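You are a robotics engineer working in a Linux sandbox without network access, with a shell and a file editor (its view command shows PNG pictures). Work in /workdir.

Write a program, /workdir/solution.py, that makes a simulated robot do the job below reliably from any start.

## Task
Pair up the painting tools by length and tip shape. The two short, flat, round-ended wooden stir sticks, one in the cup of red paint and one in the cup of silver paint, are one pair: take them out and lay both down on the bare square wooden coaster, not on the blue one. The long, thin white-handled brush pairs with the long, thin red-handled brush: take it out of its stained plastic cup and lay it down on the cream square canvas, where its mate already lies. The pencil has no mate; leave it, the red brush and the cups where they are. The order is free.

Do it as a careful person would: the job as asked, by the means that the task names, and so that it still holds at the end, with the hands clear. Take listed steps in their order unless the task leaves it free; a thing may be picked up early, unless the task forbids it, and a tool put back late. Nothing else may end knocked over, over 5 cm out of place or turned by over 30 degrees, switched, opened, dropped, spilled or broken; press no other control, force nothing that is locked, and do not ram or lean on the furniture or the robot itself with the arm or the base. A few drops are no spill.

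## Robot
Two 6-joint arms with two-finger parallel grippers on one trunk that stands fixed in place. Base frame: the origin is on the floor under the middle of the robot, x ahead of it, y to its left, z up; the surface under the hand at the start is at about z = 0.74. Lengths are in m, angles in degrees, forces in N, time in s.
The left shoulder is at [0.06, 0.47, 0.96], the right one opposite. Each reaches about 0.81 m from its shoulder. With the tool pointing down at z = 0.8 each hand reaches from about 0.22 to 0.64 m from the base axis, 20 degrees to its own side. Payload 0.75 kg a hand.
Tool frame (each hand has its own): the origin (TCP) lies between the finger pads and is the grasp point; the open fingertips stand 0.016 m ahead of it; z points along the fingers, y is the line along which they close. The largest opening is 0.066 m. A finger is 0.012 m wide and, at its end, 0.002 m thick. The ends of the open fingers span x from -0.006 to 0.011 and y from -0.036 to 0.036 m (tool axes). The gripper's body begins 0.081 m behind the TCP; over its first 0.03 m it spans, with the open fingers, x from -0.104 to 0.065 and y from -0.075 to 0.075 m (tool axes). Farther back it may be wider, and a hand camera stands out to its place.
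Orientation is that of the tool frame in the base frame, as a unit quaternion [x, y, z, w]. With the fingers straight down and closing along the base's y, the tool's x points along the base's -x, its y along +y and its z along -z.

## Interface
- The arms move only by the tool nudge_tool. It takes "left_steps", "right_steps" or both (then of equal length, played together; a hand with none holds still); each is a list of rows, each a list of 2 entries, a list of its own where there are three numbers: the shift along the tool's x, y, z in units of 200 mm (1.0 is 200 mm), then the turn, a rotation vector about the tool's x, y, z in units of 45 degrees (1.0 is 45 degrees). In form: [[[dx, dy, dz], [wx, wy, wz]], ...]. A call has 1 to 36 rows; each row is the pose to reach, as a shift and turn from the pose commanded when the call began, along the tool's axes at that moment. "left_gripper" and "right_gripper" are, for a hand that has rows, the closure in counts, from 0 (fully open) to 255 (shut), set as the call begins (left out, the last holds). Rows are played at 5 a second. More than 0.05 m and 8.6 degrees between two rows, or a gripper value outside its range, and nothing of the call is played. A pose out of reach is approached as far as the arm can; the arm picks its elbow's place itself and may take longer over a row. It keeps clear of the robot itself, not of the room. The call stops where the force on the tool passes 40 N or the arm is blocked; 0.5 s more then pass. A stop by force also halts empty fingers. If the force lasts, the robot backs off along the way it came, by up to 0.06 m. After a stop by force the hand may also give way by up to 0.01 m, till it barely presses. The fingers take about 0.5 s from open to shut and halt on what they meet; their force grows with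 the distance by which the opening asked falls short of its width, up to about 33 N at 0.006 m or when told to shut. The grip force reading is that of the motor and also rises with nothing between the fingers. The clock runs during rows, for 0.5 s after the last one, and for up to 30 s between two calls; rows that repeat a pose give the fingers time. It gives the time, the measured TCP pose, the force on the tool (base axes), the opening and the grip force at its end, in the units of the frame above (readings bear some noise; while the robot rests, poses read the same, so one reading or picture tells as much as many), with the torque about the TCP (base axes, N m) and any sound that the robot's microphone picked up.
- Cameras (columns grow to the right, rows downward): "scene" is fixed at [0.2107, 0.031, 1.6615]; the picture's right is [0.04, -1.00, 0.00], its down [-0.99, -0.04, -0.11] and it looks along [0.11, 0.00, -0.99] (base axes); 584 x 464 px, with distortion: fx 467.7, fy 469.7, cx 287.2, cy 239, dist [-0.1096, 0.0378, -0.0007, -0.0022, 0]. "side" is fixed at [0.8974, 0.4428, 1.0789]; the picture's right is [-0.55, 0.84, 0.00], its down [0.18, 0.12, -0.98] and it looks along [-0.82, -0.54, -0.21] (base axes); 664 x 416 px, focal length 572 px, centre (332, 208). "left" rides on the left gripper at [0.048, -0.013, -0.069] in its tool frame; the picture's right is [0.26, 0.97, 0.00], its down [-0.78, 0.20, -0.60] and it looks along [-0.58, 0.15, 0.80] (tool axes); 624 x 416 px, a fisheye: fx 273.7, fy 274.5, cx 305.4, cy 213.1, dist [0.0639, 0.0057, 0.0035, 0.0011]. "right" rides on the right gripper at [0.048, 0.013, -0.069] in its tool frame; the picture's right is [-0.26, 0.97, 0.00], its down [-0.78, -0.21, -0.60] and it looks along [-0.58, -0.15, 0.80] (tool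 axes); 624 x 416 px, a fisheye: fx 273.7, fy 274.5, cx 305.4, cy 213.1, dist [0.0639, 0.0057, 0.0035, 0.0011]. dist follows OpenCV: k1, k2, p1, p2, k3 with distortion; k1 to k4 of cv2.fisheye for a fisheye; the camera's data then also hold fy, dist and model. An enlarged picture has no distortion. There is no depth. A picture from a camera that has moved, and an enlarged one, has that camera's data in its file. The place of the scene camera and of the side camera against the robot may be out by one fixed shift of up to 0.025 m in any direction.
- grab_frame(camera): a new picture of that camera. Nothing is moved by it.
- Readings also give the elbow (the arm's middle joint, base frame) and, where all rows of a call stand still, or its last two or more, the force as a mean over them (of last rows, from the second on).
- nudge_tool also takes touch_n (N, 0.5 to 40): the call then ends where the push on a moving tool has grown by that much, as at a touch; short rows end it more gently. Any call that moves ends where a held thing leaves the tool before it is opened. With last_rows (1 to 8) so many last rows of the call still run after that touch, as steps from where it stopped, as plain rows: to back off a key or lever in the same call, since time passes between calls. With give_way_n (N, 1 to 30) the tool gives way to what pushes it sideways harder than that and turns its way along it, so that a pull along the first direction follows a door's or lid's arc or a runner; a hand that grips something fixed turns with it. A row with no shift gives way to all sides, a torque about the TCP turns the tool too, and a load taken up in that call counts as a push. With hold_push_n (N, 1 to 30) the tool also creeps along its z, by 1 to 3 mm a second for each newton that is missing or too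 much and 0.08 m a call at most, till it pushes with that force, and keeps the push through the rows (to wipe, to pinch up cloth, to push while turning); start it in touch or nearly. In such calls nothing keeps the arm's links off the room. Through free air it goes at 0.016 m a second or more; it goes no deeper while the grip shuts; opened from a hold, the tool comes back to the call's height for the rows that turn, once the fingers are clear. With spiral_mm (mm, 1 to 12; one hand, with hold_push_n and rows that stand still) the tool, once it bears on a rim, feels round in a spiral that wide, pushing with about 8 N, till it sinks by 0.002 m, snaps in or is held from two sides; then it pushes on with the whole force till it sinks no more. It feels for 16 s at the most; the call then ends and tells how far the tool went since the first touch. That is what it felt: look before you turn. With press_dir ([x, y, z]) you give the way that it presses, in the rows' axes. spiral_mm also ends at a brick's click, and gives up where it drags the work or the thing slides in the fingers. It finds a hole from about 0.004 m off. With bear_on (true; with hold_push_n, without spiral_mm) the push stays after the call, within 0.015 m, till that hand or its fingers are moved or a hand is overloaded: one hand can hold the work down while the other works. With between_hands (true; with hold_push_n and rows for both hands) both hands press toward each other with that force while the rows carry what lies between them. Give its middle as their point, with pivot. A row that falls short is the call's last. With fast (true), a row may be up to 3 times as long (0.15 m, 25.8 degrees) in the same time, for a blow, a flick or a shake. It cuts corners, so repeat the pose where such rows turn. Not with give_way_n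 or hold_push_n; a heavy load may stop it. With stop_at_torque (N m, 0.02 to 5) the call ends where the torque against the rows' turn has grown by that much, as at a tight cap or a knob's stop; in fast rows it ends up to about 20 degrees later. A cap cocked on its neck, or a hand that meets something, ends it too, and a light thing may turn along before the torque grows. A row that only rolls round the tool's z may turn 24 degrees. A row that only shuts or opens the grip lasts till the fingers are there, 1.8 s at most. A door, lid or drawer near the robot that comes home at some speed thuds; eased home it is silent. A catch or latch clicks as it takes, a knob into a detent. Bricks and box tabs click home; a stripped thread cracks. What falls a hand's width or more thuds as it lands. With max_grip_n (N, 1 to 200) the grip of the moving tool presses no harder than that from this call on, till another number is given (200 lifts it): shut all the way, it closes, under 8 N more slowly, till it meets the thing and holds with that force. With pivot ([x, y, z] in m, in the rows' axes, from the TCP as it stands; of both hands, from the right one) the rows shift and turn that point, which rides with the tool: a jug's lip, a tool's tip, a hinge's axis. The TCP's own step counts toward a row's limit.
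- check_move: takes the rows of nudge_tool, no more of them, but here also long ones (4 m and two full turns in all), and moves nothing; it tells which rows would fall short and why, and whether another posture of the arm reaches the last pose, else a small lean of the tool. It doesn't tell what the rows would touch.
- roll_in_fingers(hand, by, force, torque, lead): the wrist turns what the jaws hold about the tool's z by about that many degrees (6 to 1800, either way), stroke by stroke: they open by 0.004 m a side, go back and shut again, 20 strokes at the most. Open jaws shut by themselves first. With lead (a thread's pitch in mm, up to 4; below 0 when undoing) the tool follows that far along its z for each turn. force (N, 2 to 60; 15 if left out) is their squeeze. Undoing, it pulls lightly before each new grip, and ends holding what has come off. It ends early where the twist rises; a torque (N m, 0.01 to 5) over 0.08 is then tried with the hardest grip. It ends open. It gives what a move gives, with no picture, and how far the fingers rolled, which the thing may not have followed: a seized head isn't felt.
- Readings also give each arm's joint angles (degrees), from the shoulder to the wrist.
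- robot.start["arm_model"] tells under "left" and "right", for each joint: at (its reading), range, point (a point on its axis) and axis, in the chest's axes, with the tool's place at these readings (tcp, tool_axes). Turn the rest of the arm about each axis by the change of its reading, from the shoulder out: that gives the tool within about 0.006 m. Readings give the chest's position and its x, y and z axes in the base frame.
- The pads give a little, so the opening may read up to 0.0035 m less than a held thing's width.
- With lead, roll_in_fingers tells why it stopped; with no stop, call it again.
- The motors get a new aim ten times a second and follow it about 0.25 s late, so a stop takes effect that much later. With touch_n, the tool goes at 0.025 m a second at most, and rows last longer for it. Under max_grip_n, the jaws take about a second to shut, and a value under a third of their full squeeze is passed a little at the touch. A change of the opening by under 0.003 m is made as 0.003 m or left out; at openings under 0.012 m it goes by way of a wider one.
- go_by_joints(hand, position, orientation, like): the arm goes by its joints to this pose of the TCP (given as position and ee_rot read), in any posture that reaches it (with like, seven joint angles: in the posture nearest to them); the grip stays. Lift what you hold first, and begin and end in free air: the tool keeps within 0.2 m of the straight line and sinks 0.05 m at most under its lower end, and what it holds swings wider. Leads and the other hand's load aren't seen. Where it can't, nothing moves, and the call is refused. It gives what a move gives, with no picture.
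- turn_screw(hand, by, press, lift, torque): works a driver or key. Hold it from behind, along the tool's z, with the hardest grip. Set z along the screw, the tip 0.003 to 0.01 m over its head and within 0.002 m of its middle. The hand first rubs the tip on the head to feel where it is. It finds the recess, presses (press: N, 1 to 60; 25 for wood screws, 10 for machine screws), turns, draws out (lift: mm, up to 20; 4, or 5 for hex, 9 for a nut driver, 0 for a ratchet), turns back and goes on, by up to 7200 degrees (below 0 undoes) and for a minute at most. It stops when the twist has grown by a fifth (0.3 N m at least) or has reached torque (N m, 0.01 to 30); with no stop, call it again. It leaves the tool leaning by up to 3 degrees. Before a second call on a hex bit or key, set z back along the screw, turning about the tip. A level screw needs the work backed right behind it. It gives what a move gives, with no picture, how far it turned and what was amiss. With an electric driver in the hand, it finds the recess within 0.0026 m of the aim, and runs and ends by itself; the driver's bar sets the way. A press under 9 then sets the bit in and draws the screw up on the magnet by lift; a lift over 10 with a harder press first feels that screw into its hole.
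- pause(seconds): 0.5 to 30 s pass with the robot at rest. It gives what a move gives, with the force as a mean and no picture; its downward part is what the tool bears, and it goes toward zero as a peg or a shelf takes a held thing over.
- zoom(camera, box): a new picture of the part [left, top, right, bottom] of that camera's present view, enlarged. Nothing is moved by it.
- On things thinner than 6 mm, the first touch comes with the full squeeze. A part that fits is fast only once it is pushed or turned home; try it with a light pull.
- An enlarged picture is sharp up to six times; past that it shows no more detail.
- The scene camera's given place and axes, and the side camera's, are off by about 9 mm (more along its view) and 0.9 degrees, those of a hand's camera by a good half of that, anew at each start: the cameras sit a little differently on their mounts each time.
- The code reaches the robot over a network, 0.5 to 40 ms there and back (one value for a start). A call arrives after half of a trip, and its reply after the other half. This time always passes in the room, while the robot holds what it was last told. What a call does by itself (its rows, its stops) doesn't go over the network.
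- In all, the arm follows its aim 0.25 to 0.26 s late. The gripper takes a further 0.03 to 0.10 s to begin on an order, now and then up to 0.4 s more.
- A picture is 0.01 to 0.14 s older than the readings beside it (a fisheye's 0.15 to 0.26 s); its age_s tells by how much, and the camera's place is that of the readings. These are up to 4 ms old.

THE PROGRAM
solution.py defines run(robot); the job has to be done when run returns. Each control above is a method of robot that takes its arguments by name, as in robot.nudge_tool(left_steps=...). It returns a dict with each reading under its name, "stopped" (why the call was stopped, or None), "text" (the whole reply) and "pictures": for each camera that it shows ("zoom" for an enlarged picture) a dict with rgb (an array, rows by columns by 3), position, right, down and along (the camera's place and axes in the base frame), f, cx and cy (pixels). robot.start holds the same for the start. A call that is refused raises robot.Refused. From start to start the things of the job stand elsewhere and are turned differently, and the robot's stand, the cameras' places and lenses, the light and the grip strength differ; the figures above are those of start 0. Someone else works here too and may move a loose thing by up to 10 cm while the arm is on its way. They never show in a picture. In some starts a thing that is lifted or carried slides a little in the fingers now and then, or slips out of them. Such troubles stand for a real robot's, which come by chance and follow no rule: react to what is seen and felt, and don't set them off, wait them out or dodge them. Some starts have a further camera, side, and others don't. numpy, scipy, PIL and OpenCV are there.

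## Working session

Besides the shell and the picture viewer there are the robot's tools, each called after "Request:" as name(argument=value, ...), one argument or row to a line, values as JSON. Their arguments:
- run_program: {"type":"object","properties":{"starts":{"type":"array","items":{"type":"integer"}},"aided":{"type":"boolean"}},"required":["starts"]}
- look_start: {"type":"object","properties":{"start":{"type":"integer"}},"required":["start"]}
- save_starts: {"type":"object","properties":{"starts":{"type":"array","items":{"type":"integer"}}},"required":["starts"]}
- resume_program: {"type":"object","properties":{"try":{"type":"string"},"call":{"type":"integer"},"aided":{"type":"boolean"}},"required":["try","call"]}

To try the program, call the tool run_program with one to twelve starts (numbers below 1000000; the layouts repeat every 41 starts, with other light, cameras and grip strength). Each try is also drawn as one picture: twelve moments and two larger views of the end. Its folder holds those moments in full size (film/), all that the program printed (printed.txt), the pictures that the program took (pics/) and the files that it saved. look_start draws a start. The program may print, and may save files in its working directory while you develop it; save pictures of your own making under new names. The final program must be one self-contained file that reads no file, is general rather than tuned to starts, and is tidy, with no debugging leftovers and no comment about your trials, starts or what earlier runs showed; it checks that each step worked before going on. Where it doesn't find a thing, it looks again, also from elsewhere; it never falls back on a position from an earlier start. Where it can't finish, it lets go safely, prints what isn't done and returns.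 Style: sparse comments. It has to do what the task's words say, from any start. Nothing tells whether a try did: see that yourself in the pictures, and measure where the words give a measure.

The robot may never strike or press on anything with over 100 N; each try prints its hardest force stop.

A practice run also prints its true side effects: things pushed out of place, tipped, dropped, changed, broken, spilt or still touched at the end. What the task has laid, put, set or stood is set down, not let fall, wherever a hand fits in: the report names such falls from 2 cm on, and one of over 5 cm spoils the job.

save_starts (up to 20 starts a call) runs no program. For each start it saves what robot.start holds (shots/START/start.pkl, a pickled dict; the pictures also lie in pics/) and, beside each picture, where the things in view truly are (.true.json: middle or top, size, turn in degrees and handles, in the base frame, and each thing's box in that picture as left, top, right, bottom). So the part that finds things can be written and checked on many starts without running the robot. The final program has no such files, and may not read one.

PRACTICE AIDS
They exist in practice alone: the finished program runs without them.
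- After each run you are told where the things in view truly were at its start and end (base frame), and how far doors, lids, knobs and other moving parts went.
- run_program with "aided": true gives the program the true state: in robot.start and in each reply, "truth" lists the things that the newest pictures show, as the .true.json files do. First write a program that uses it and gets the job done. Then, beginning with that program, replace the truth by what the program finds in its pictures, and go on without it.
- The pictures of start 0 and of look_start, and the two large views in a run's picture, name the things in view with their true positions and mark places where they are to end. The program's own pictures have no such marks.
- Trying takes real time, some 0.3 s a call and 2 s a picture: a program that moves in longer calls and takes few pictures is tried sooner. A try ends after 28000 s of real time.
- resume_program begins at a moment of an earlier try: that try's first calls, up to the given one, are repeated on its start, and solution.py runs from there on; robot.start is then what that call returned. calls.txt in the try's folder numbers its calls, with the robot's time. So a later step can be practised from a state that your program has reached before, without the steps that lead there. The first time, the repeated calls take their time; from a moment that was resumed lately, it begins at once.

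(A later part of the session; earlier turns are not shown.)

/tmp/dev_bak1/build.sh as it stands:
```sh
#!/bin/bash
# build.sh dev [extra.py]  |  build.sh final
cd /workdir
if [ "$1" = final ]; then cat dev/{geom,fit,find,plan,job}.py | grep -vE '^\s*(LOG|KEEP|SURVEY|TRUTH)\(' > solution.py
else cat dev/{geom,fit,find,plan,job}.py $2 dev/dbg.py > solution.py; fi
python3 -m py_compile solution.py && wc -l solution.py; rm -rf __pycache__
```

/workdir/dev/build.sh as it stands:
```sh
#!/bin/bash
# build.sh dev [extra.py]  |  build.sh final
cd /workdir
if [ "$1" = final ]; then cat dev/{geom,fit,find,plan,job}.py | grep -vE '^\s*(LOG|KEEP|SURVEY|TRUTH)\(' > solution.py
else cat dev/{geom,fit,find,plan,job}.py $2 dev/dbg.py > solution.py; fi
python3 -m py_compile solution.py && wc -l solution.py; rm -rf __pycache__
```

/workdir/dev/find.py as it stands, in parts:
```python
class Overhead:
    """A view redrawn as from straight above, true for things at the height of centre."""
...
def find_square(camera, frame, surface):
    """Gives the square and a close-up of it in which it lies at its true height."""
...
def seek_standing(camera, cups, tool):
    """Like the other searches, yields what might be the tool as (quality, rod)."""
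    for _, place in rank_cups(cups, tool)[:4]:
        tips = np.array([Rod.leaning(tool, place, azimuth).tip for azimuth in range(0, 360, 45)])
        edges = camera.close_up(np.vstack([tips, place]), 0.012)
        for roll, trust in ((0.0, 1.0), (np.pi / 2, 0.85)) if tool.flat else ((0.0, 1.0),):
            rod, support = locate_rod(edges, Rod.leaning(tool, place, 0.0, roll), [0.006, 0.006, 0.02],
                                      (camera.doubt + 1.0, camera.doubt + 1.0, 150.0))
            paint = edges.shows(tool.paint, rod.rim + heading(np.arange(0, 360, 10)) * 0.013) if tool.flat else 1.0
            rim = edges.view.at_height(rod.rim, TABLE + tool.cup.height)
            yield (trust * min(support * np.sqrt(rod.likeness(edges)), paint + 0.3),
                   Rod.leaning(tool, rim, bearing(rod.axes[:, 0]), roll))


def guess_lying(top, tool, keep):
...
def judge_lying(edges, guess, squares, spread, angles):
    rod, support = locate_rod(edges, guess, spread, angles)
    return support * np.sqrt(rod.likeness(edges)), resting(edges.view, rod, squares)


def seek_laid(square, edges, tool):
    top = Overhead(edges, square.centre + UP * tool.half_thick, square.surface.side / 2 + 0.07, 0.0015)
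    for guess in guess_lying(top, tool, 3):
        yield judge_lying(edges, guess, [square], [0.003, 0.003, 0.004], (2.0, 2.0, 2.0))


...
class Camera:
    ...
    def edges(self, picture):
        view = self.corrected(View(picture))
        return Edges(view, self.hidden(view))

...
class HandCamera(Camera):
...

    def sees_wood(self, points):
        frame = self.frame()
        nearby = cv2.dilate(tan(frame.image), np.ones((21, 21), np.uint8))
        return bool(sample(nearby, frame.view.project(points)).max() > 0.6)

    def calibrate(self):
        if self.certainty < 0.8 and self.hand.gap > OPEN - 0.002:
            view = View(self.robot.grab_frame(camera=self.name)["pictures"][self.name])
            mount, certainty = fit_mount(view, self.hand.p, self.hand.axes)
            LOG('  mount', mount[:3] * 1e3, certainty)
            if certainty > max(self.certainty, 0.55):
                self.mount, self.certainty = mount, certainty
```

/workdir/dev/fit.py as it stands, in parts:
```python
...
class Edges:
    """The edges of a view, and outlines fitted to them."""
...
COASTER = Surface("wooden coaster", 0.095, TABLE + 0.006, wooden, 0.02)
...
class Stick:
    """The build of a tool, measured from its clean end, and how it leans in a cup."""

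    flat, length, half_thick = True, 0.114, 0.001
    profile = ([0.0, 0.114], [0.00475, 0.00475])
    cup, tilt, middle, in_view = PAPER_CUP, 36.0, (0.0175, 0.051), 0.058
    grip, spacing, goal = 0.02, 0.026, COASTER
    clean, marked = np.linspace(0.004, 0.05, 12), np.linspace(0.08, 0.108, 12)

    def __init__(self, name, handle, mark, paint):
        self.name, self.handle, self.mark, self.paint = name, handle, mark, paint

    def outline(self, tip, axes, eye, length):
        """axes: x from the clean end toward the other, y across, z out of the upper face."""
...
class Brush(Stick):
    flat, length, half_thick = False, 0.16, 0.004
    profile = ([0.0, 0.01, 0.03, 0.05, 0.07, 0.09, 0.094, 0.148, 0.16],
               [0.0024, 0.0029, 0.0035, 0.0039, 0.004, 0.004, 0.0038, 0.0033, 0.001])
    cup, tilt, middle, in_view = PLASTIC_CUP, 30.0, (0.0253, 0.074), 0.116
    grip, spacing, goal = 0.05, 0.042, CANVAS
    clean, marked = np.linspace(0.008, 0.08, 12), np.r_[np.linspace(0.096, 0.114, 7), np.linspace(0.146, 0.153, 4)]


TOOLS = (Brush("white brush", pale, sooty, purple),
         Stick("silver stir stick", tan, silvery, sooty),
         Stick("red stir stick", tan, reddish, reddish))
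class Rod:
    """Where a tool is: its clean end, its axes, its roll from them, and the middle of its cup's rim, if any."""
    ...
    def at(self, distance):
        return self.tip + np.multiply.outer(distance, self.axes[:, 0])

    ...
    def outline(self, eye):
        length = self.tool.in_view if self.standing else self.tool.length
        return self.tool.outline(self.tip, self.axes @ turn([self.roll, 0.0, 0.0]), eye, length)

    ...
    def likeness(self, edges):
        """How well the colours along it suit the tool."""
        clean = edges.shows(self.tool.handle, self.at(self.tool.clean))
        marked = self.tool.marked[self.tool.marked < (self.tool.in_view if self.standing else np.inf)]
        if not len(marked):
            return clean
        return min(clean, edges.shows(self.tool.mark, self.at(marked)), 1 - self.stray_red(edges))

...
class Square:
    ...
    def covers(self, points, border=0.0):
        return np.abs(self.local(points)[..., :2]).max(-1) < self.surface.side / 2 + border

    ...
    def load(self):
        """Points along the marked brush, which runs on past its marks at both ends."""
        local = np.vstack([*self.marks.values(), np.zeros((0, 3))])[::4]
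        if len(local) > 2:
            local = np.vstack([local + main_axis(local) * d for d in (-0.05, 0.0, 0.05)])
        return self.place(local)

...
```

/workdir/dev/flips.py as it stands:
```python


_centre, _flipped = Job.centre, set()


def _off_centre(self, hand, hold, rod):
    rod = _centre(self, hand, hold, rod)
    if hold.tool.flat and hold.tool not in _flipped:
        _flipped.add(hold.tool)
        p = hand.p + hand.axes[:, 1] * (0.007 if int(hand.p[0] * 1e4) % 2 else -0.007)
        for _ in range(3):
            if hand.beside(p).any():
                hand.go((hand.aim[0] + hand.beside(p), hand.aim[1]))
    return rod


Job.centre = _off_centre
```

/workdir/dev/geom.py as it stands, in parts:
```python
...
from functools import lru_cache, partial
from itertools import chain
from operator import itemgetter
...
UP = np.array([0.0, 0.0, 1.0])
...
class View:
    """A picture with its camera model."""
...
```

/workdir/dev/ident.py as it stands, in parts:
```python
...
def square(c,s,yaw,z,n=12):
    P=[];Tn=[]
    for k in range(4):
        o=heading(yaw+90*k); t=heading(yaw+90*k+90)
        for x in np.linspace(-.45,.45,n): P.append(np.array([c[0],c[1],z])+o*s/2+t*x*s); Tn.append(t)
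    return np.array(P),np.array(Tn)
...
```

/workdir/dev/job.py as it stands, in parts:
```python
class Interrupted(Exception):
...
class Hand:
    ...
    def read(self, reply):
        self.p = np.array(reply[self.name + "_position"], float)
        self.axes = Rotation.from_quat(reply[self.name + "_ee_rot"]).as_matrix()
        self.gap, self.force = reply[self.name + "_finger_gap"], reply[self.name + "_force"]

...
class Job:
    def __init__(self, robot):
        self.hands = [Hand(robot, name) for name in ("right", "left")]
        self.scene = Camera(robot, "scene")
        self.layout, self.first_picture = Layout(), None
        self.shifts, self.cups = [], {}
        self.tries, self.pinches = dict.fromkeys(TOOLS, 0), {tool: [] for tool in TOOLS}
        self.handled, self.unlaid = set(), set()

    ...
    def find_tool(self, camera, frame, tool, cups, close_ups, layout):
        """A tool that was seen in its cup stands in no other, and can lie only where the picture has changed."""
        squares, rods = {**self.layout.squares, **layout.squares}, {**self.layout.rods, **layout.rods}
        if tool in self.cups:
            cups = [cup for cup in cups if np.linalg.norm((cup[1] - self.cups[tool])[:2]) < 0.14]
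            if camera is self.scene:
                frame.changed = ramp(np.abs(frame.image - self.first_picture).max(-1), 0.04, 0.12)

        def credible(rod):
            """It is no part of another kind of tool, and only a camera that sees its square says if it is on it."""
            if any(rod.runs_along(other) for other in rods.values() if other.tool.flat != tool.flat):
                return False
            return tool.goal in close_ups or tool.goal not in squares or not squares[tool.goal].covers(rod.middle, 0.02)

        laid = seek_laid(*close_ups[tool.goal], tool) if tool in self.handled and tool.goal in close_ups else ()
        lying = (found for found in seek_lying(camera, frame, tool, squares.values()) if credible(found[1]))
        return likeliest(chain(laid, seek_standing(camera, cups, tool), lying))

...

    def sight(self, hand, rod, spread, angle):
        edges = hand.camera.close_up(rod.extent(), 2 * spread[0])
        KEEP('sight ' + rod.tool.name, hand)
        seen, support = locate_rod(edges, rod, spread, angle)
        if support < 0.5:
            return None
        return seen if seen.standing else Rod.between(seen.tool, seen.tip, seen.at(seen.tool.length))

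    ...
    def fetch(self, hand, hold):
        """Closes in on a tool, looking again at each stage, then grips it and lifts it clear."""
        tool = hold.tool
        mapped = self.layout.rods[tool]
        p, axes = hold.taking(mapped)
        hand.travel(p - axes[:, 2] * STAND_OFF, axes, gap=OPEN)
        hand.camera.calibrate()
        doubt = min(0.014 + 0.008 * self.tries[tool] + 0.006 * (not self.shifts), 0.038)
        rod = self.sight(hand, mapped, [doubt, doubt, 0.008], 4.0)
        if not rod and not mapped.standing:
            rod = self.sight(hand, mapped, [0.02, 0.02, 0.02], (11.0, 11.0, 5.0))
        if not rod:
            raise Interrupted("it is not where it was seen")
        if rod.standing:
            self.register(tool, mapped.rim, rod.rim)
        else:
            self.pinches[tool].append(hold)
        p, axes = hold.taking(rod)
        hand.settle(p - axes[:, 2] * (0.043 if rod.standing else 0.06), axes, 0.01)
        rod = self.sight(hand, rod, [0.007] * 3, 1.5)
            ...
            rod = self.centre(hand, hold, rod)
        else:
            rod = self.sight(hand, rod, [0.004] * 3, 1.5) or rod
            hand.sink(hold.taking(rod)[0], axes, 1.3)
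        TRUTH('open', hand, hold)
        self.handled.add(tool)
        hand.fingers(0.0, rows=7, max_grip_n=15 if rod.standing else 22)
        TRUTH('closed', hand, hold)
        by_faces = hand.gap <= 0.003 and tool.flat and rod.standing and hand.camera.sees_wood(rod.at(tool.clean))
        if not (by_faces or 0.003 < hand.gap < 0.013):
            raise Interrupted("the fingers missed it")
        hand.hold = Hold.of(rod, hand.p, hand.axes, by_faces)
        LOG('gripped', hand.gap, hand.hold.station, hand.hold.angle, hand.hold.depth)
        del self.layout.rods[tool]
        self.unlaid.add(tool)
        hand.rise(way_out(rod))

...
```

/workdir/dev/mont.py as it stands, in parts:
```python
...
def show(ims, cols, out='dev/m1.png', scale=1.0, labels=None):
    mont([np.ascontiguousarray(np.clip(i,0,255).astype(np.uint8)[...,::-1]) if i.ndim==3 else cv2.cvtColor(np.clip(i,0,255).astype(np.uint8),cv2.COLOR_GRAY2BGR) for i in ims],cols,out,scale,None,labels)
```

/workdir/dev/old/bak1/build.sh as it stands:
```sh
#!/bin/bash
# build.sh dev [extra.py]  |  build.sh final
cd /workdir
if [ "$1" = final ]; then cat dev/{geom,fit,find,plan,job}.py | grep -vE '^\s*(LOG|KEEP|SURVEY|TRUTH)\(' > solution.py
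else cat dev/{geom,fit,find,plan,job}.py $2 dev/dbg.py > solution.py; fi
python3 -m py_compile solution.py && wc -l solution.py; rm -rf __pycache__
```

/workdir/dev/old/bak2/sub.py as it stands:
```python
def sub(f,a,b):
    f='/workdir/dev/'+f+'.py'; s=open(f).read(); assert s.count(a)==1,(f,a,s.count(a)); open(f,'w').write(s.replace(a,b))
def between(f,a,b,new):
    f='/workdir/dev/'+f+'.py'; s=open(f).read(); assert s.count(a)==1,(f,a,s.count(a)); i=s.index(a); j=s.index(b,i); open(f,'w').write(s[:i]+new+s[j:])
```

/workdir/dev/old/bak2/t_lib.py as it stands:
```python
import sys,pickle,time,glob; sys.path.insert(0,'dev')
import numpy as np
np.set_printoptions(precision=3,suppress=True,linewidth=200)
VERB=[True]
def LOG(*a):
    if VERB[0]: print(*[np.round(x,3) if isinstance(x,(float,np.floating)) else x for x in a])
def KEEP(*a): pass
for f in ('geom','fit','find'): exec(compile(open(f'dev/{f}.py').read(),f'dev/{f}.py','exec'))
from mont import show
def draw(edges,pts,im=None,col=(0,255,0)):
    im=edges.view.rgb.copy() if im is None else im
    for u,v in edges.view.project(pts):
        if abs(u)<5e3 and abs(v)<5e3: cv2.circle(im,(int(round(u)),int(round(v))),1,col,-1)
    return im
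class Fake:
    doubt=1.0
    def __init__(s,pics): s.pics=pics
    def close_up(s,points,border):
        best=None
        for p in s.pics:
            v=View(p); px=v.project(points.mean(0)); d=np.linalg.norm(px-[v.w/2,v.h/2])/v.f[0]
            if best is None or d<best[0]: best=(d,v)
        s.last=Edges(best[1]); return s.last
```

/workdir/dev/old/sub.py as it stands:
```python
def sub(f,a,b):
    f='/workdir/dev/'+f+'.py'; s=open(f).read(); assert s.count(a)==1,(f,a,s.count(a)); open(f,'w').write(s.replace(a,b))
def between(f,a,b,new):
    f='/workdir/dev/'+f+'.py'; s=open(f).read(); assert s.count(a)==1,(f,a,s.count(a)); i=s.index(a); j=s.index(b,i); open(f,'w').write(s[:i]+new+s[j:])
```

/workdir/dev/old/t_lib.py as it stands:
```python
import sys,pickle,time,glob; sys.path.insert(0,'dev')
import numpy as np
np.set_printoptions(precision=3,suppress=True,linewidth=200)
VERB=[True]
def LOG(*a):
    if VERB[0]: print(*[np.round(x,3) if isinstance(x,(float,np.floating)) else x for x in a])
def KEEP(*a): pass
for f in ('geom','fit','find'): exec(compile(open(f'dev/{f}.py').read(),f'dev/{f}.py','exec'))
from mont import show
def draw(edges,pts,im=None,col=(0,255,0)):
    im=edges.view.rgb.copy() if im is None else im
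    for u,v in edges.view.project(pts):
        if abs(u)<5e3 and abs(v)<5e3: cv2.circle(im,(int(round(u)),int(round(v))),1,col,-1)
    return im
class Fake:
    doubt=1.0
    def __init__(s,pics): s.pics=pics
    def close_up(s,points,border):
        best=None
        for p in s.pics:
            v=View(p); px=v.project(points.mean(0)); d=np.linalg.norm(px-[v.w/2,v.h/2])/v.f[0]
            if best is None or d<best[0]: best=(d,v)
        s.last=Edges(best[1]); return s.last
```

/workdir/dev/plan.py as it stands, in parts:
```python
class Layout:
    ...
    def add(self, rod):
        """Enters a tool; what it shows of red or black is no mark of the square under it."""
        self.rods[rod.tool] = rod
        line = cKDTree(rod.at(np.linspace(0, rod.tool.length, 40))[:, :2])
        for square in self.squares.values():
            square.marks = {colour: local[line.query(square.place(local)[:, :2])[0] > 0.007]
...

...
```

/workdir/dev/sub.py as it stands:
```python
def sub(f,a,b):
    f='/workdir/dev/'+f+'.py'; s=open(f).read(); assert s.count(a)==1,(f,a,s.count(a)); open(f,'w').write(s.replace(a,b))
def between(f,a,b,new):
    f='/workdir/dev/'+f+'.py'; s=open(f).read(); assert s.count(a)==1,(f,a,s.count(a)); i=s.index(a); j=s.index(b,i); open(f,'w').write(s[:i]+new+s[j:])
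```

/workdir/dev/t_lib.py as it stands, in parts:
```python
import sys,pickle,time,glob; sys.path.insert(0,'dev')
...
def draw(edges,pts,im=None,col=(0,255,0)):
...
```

```bash
cd /workdir && mkdir -p dev/old/bak7 && cp dev/{geom,fit,find,plan,job}.py dev/old/bak7/ && python3 - <<'E'
exec(open('dev/sub.py').read())
between('find','    def sees_wood(self','    def calibrate','')
sub('find','''        for roll, trust in ((0.0, 1.0), (np.pi / 2, 0.85)) if tool.flat else ((0.0, 1.0),):
''','''        for roll in tool.rolls:
''')
sub('find','''            yield (trust * min(support * np.sqrt(rod.likeness(edges)), paint + 0.3),''','''            yield (min(support * np.sqrt(rod.likeness(edges)), paint + 0.3),''')
sub('fit','''    flat, length, half_thick = True, 0.114, 0.001
''','''    flat, length, half_thick, rolls = True, 0.114, 0.001, (0.0, np.pi / 2)
''')
sub('fit','''    flat, length, half_thick = False, 0.16, 0.004
''','''    flat, length, half_thick, rolls = False, 0.16, 0.004, (0.0,)
''')
sub('find','''def seek_laid(square, edges, tool):
    top = Overhead(edges, square.centre + UP * tool.half_thick, square.surface.side / 2 + 0.07, 0.0015)
    for guess in guess_lying(top, tool, 3):
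        yield judge_lying(edges, guess, [square], [0.003, 0.003, 0.004], (2.0, 2.0, 2.0))
''','''def seek_laid(square, edges, tool, rolls):
    top = Overhead(edges, square.centre + UP * tool.half_thick, square.surface.side / 2 + 0.07, 0.0015)
    for roll, guess in product(rolls, guess_lying(top, tool, 3)):
        yield judge_lying(edges, Rod(tool, guess.tip, guess.axes, roll), [square], [0.003, 0.003, 0.004], 2.0)
''')
sub('geom','from itertools import chain','from itertools import chain, product')
sub('job','''        laid = seek_laid(*close_ups[tool.goal], tool) if tool in self.handled and tool.goal in close_ups else ()
''','''        laid = ()
        if tool in self.handled and tool.goal in close_ups:
            laid = seek_laid(*close_ups[tool.goal], tool, tool.rolls if tool in self.rolled else (0.0,))
''')
sub('job','''        self.handled, self.unlaid = set(), set()''','''        self.handled, self.unlaid, self.rolled = set(), set(), set()''')
sub('job','''        by_faces = hand.gap <= 0.003 and tool.flat and rod.standing and hand.camera.sees_wood(rod.at(tool.clean))
        if not (by_faces or 0.003 < hand.gap < 0.013):
            raise Interrupted("the fingers missed it")
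''','''        # The opening can't tell a stick that has rolled and is held by its faces from none; the next survey does.
        by_faces = hand.gap <= 0.003 and tool.flat and rod.standing
        if by_faces:
            self.rolled.add(tool)
        elif not 0.003 < hand.gap < 0.013:
            raise Interrupted("the fingers missed it")
''')
sub('job','''    def sight(self, hand, rod, spread, angle):''','''    def sight(self, hand, rod, spread, angle, likeness=0.0):''')
sub('job','''        if support < 0.5:
            return None''','''        if support < 0.5 or seen.likeness(edges) < likeness:
            return None''')
sub('job','''        rod = self.sight(hand, mapped, [doubt, doubt, 0.008], 4.0)
        if not rod and not mapped.standing:
            rod = self.sight(hand, mapped, [0.02, 0.02, 0.02], (11.0, 11.0, 5.0))
''','''        likeness = 0.1 if tool.flat and not mapped.standing else 0.0
        rod = self.sight(hand, mapped, [doubt, doubt, 0.008], 4.0, likeness)
        if not rod and not mapped.standing:
            rod = self.sight(hand, mapped, [0.02, 0.02, 0.02], (11.0, 11.0, 5.0), likeness)
''')
E
cat > dev/t_x.py <<'E'
exec(open('dev/t_lib.py').read())
B=pickle.load(open('runs/043_start27/log.pkl','rb'))
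class Cam:
    doubt=1.0
    def __init__(s,p): s.p=p
    def close_up(s,*a): return Edges(View(s.p))
ims=[]
_l=locate_rod
def locate_rod(edges,rod,*a):
    r,s=_l(edges,rod,*a); im=draw(edges,r.outline(edges.view.origin)[0]); ims.append(im); return r,s
for f,z in ((35,36),(121,122)):
    sq,ed=find_square(Cam(B[z]['pic']),Edges(View(B[f]['pic'])),COASTER)
    for tool in TOOLS[1:]:
        for q,rod in seek_laid(sq,ed,tool,tool.rolls): print(tool.name,round(q,2),rod.middle,sq.covers(rod.middle,-0.012))
show(ims[:6],3,scale=0.8)
E
python3 dev/t_x.py
```

```text
  guess wooden coaster 1.257 [ 0.568 -0.028  0.746]
  square wooden coaster [ 0.568 -0.028  0.746] [ 2.878 -1.134 -5.729] [-0.88   1.093 -0.004] [0.939 0.931 0.974 0.973] 0.959
  guess wooden coaster 0.629 [ 0.71  -0.133  0.746]
  lying? silver stir stick [(1.1, [0.559, -0.011], 5), (0.58, [0.592, -0.07], 220), (0.54, [0.527, -0.053], 130)]
  rod silver stir stick [-1.213 -0.537 -1.03 ] [-0.015  0.419  1.38   0.246] 0.539  like 1.0
    ends [0.7  0.48]
silver stir stick 0.54 [ 0.557 -0.012  0.747] True
  rod silver stir stick [-4.059  0.922 -2.062] [ 0.028 -0.097 -4.189  0.491] 0.44  like 0.09
    ends [0.63 0.  ]
silver stir stick 0.13 [ 0.587 -0.069  0.747] False
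  rod silver stir stick [0.992 5.822 0.649] [ 0.699  0.614 -3.808  0.243] 0.467  like 0.129
    ends [0.54 0.29]
silver stir stick 0.17 [ 0.528 -0.047  0.747] False
  rod silver stir stick [ 3.313 -0.871  1.423] [ 0.041 -0.569  1.782  1.202] 0.893  like 1.0
    ends [0.4  0.71]
silver stir stick 0.7 [ 0.562 -0.012  0.747] True
  rod silver stir stick [ 1.371 -1.996  0.427] [ 0.426 -0.196 -4.046  5.895] 0.772  like 0.0
    ends [0.31 0.  ]
silver stir stick 0.0 [ 0.595 -0.071  0.741] False
  rod silver stir stick [-1.714  0.424 -0.484] [  0.575   0.457  -3.573 -15.239] 0.417  like 0.43
    ends [0.3 0.4]
silver stir stick 0.27 [ 0.526 -0.052  0.741] False
  lying? red stir stick [(0.69, [0.556, -0.008], 185), (0.36, [0.587, -0.07], 215), (0.35, [0.604, -0.062], 30)]
  rod red stir stick [0.986 1.62  0.932] [ 0.315 -0.725  2.106 -2.946] 0.724  like 0.0
    ends [0.35 0.76]
red stir stick 0.0 [ 0.557 -0.006  0.747] True
  rod red stir stick [-0.141  0.78   0.002] [-0.061  0.021  0.743  0.453] 0.44  like 0.0
    ends [0.64 0.  ]
red stir stick 0.0 [ 0.587 -0.069  0.747] False
  rod red stir stick [-3.374  2.678 -1.438] [-0.375  0.655  5.776  0.049] 0.448  like 0.0
    ends [0.74 0.02]
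red stir stick 0.0 [ 0.6   -0.06   0.747] False
  rod red stir stick [ 0.873 -4.385 -0.615] [ 0.02  -0.205  1.756 -1.435] 0.882  like 0.0
    ends [0.93 0.5 ]
red stir stick 0.0 [ 0.556 -0.013  0.747] True
  rod red stir stick [ 3.175 -3.877  1.123] [-0.035  0.036  0.867  5.873] 0.786  like 0.0
    ends [0.8 0. ]
red stir stick 0.0 [ 0.592 -0.073  0.741] False
  rod red stir stick [ 0.295 -1.688 -0.091] [-0.284  0.608  5.664 -6.452] 0.796  like 0.0
    ends [0.84 0.24]
red stir stick 0.0 [ 0.606 -0.063  0.741] False
  guess wooden coaster 1.249 [ 0.568 -0.028  0.746]
  square wooden coaster [ 0.568 -0.028  0.746] [ 2.88  -1.134 -5.818] [-0.881  1.124  0.01 ] [0.938 0.925 0.974 0.978] 0.959
  guess wooden coaster 0.637 [ 0.71  -0.133  0.746]
  lying? silver stir stick [(1.11, [0.559, -0.011], 5), (0.56, [0.592, -0.07], 220), (0.55, [0.527, -0.053], 130)]
  rod silver stir stick [5.562 0.146 1.624] [-0.082  0.486  1.581 -0.49 ] 0.548  like 1.0
    ends [0.88 0.53]
silver stir stick 0.55 [ 0.565 -0.011  0.747] True
  rod silver stir stick [3.447 6.801 1.152] [-0.315  0.417 -4.096 -0.314] 0.459  like 0.053
    ends [0.46 0.38]
silver stir stick 0.11 [ 0.595 -0.063  0.747] False
  rod silver stir stick [0.915 5.788 0.824] [ 0.619  0.541 -3.764  0.197] 0.457  like 0.121
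    ends [0.56 0.28]
silver stir stick 0.16 [ 0.528 -0.047  0.747] False
  rod silver stir stick [ 3.002 -0.915  1.435] [ 0.052 -0.672  1.818  1.   ] 0.886  like 1.0
    ends [0.34 0.73]
silver stir stick 0.68 [ 0.562 -0.012  0.747] True
  rod silver stir stick [ 1.34  -2.045  0.404] [ 0.431 -0.194 -4.014  5.968] 0.762  like 0.0
    ends [0.34 0.  ]
silver stir stick 0.0 [ 0.595 -0.071  0.741] False
  rod silver stir stick [-1.968  0.794 -0.497] [ 0.57   0.477 -3.632 -5.846] 0.39  like 0.367
    ends [0.29 0.47]
silver stir stick 0.24 [ 0.526 -0.052  0.741] False
  lying? red stir stick [(0.69, [0.556, -0.008], 185), (0.36, [0.587, -0.07], 215), (0.34, [0.544, -0.098], 240)]
  rod red stir stick [ 1.046  1.72  -0.416] [ 0.15   0.445  2.266 -2.059] 0.734  like 0.0
    ends [0.23 0.79]
red stir stick 0.0 [ 0.557 -0.006  0.747] True
  rod red stir stick [-0.061  0.85   0.095] [-0.047  0.03   0.783  0.261] 0.432  like 0.0
    ends [0.58 0.  ]
red stir stick 0.0 [ 0.587 -0.069  0.747] False
  rod red stir stick [-1.999 -1.125 -0.646] [ 0.087 -0.069 -0.436  0.192] 0.197  like 0.794
    ends [0.   0.65]
red stir stick 0.18 [ 0.542 -0.099  0.745] False
  rod red stir stick [ 0.336 -4.451 -0.423] [ 0.047 -0.53   1.697 -1.4  ] 0.883  like 0.0
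    ends [0.92 0.42]
red stir stick 0.0 [ 0.556 -0.013  0.747] True
  rod red stir stick [ 3.072 -3.991  1.062] [-0.046  0.052  0.888  6.171] 0.773  like 0.0
    ends [0.76 0.  ]
red stir stick 0.0 [ 0.592 -0.073  0.741] False
  rod red stir stick [-5.563  2.571 -1.754] [-0.213 -0.473 -0.273  8.652] 0.193  like 0.65
    ends [0.   0.95]
red stir stick 0.16 [ 0.538 -0.096  0.745] False
```

View /workdir/dev/m1.png

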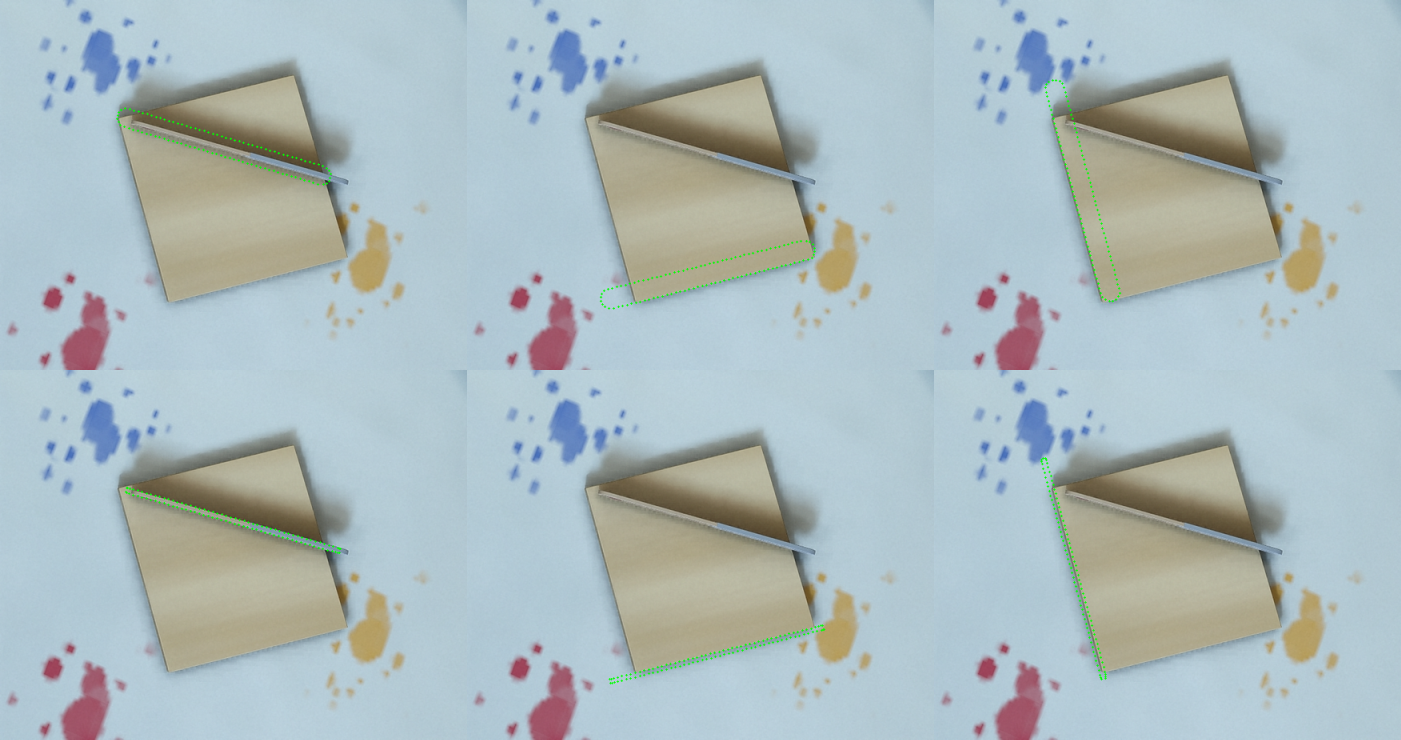

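```bash
cd /workdir && dev/build.sh dev dev/flips.py
```

```text
1782 solution.py
```

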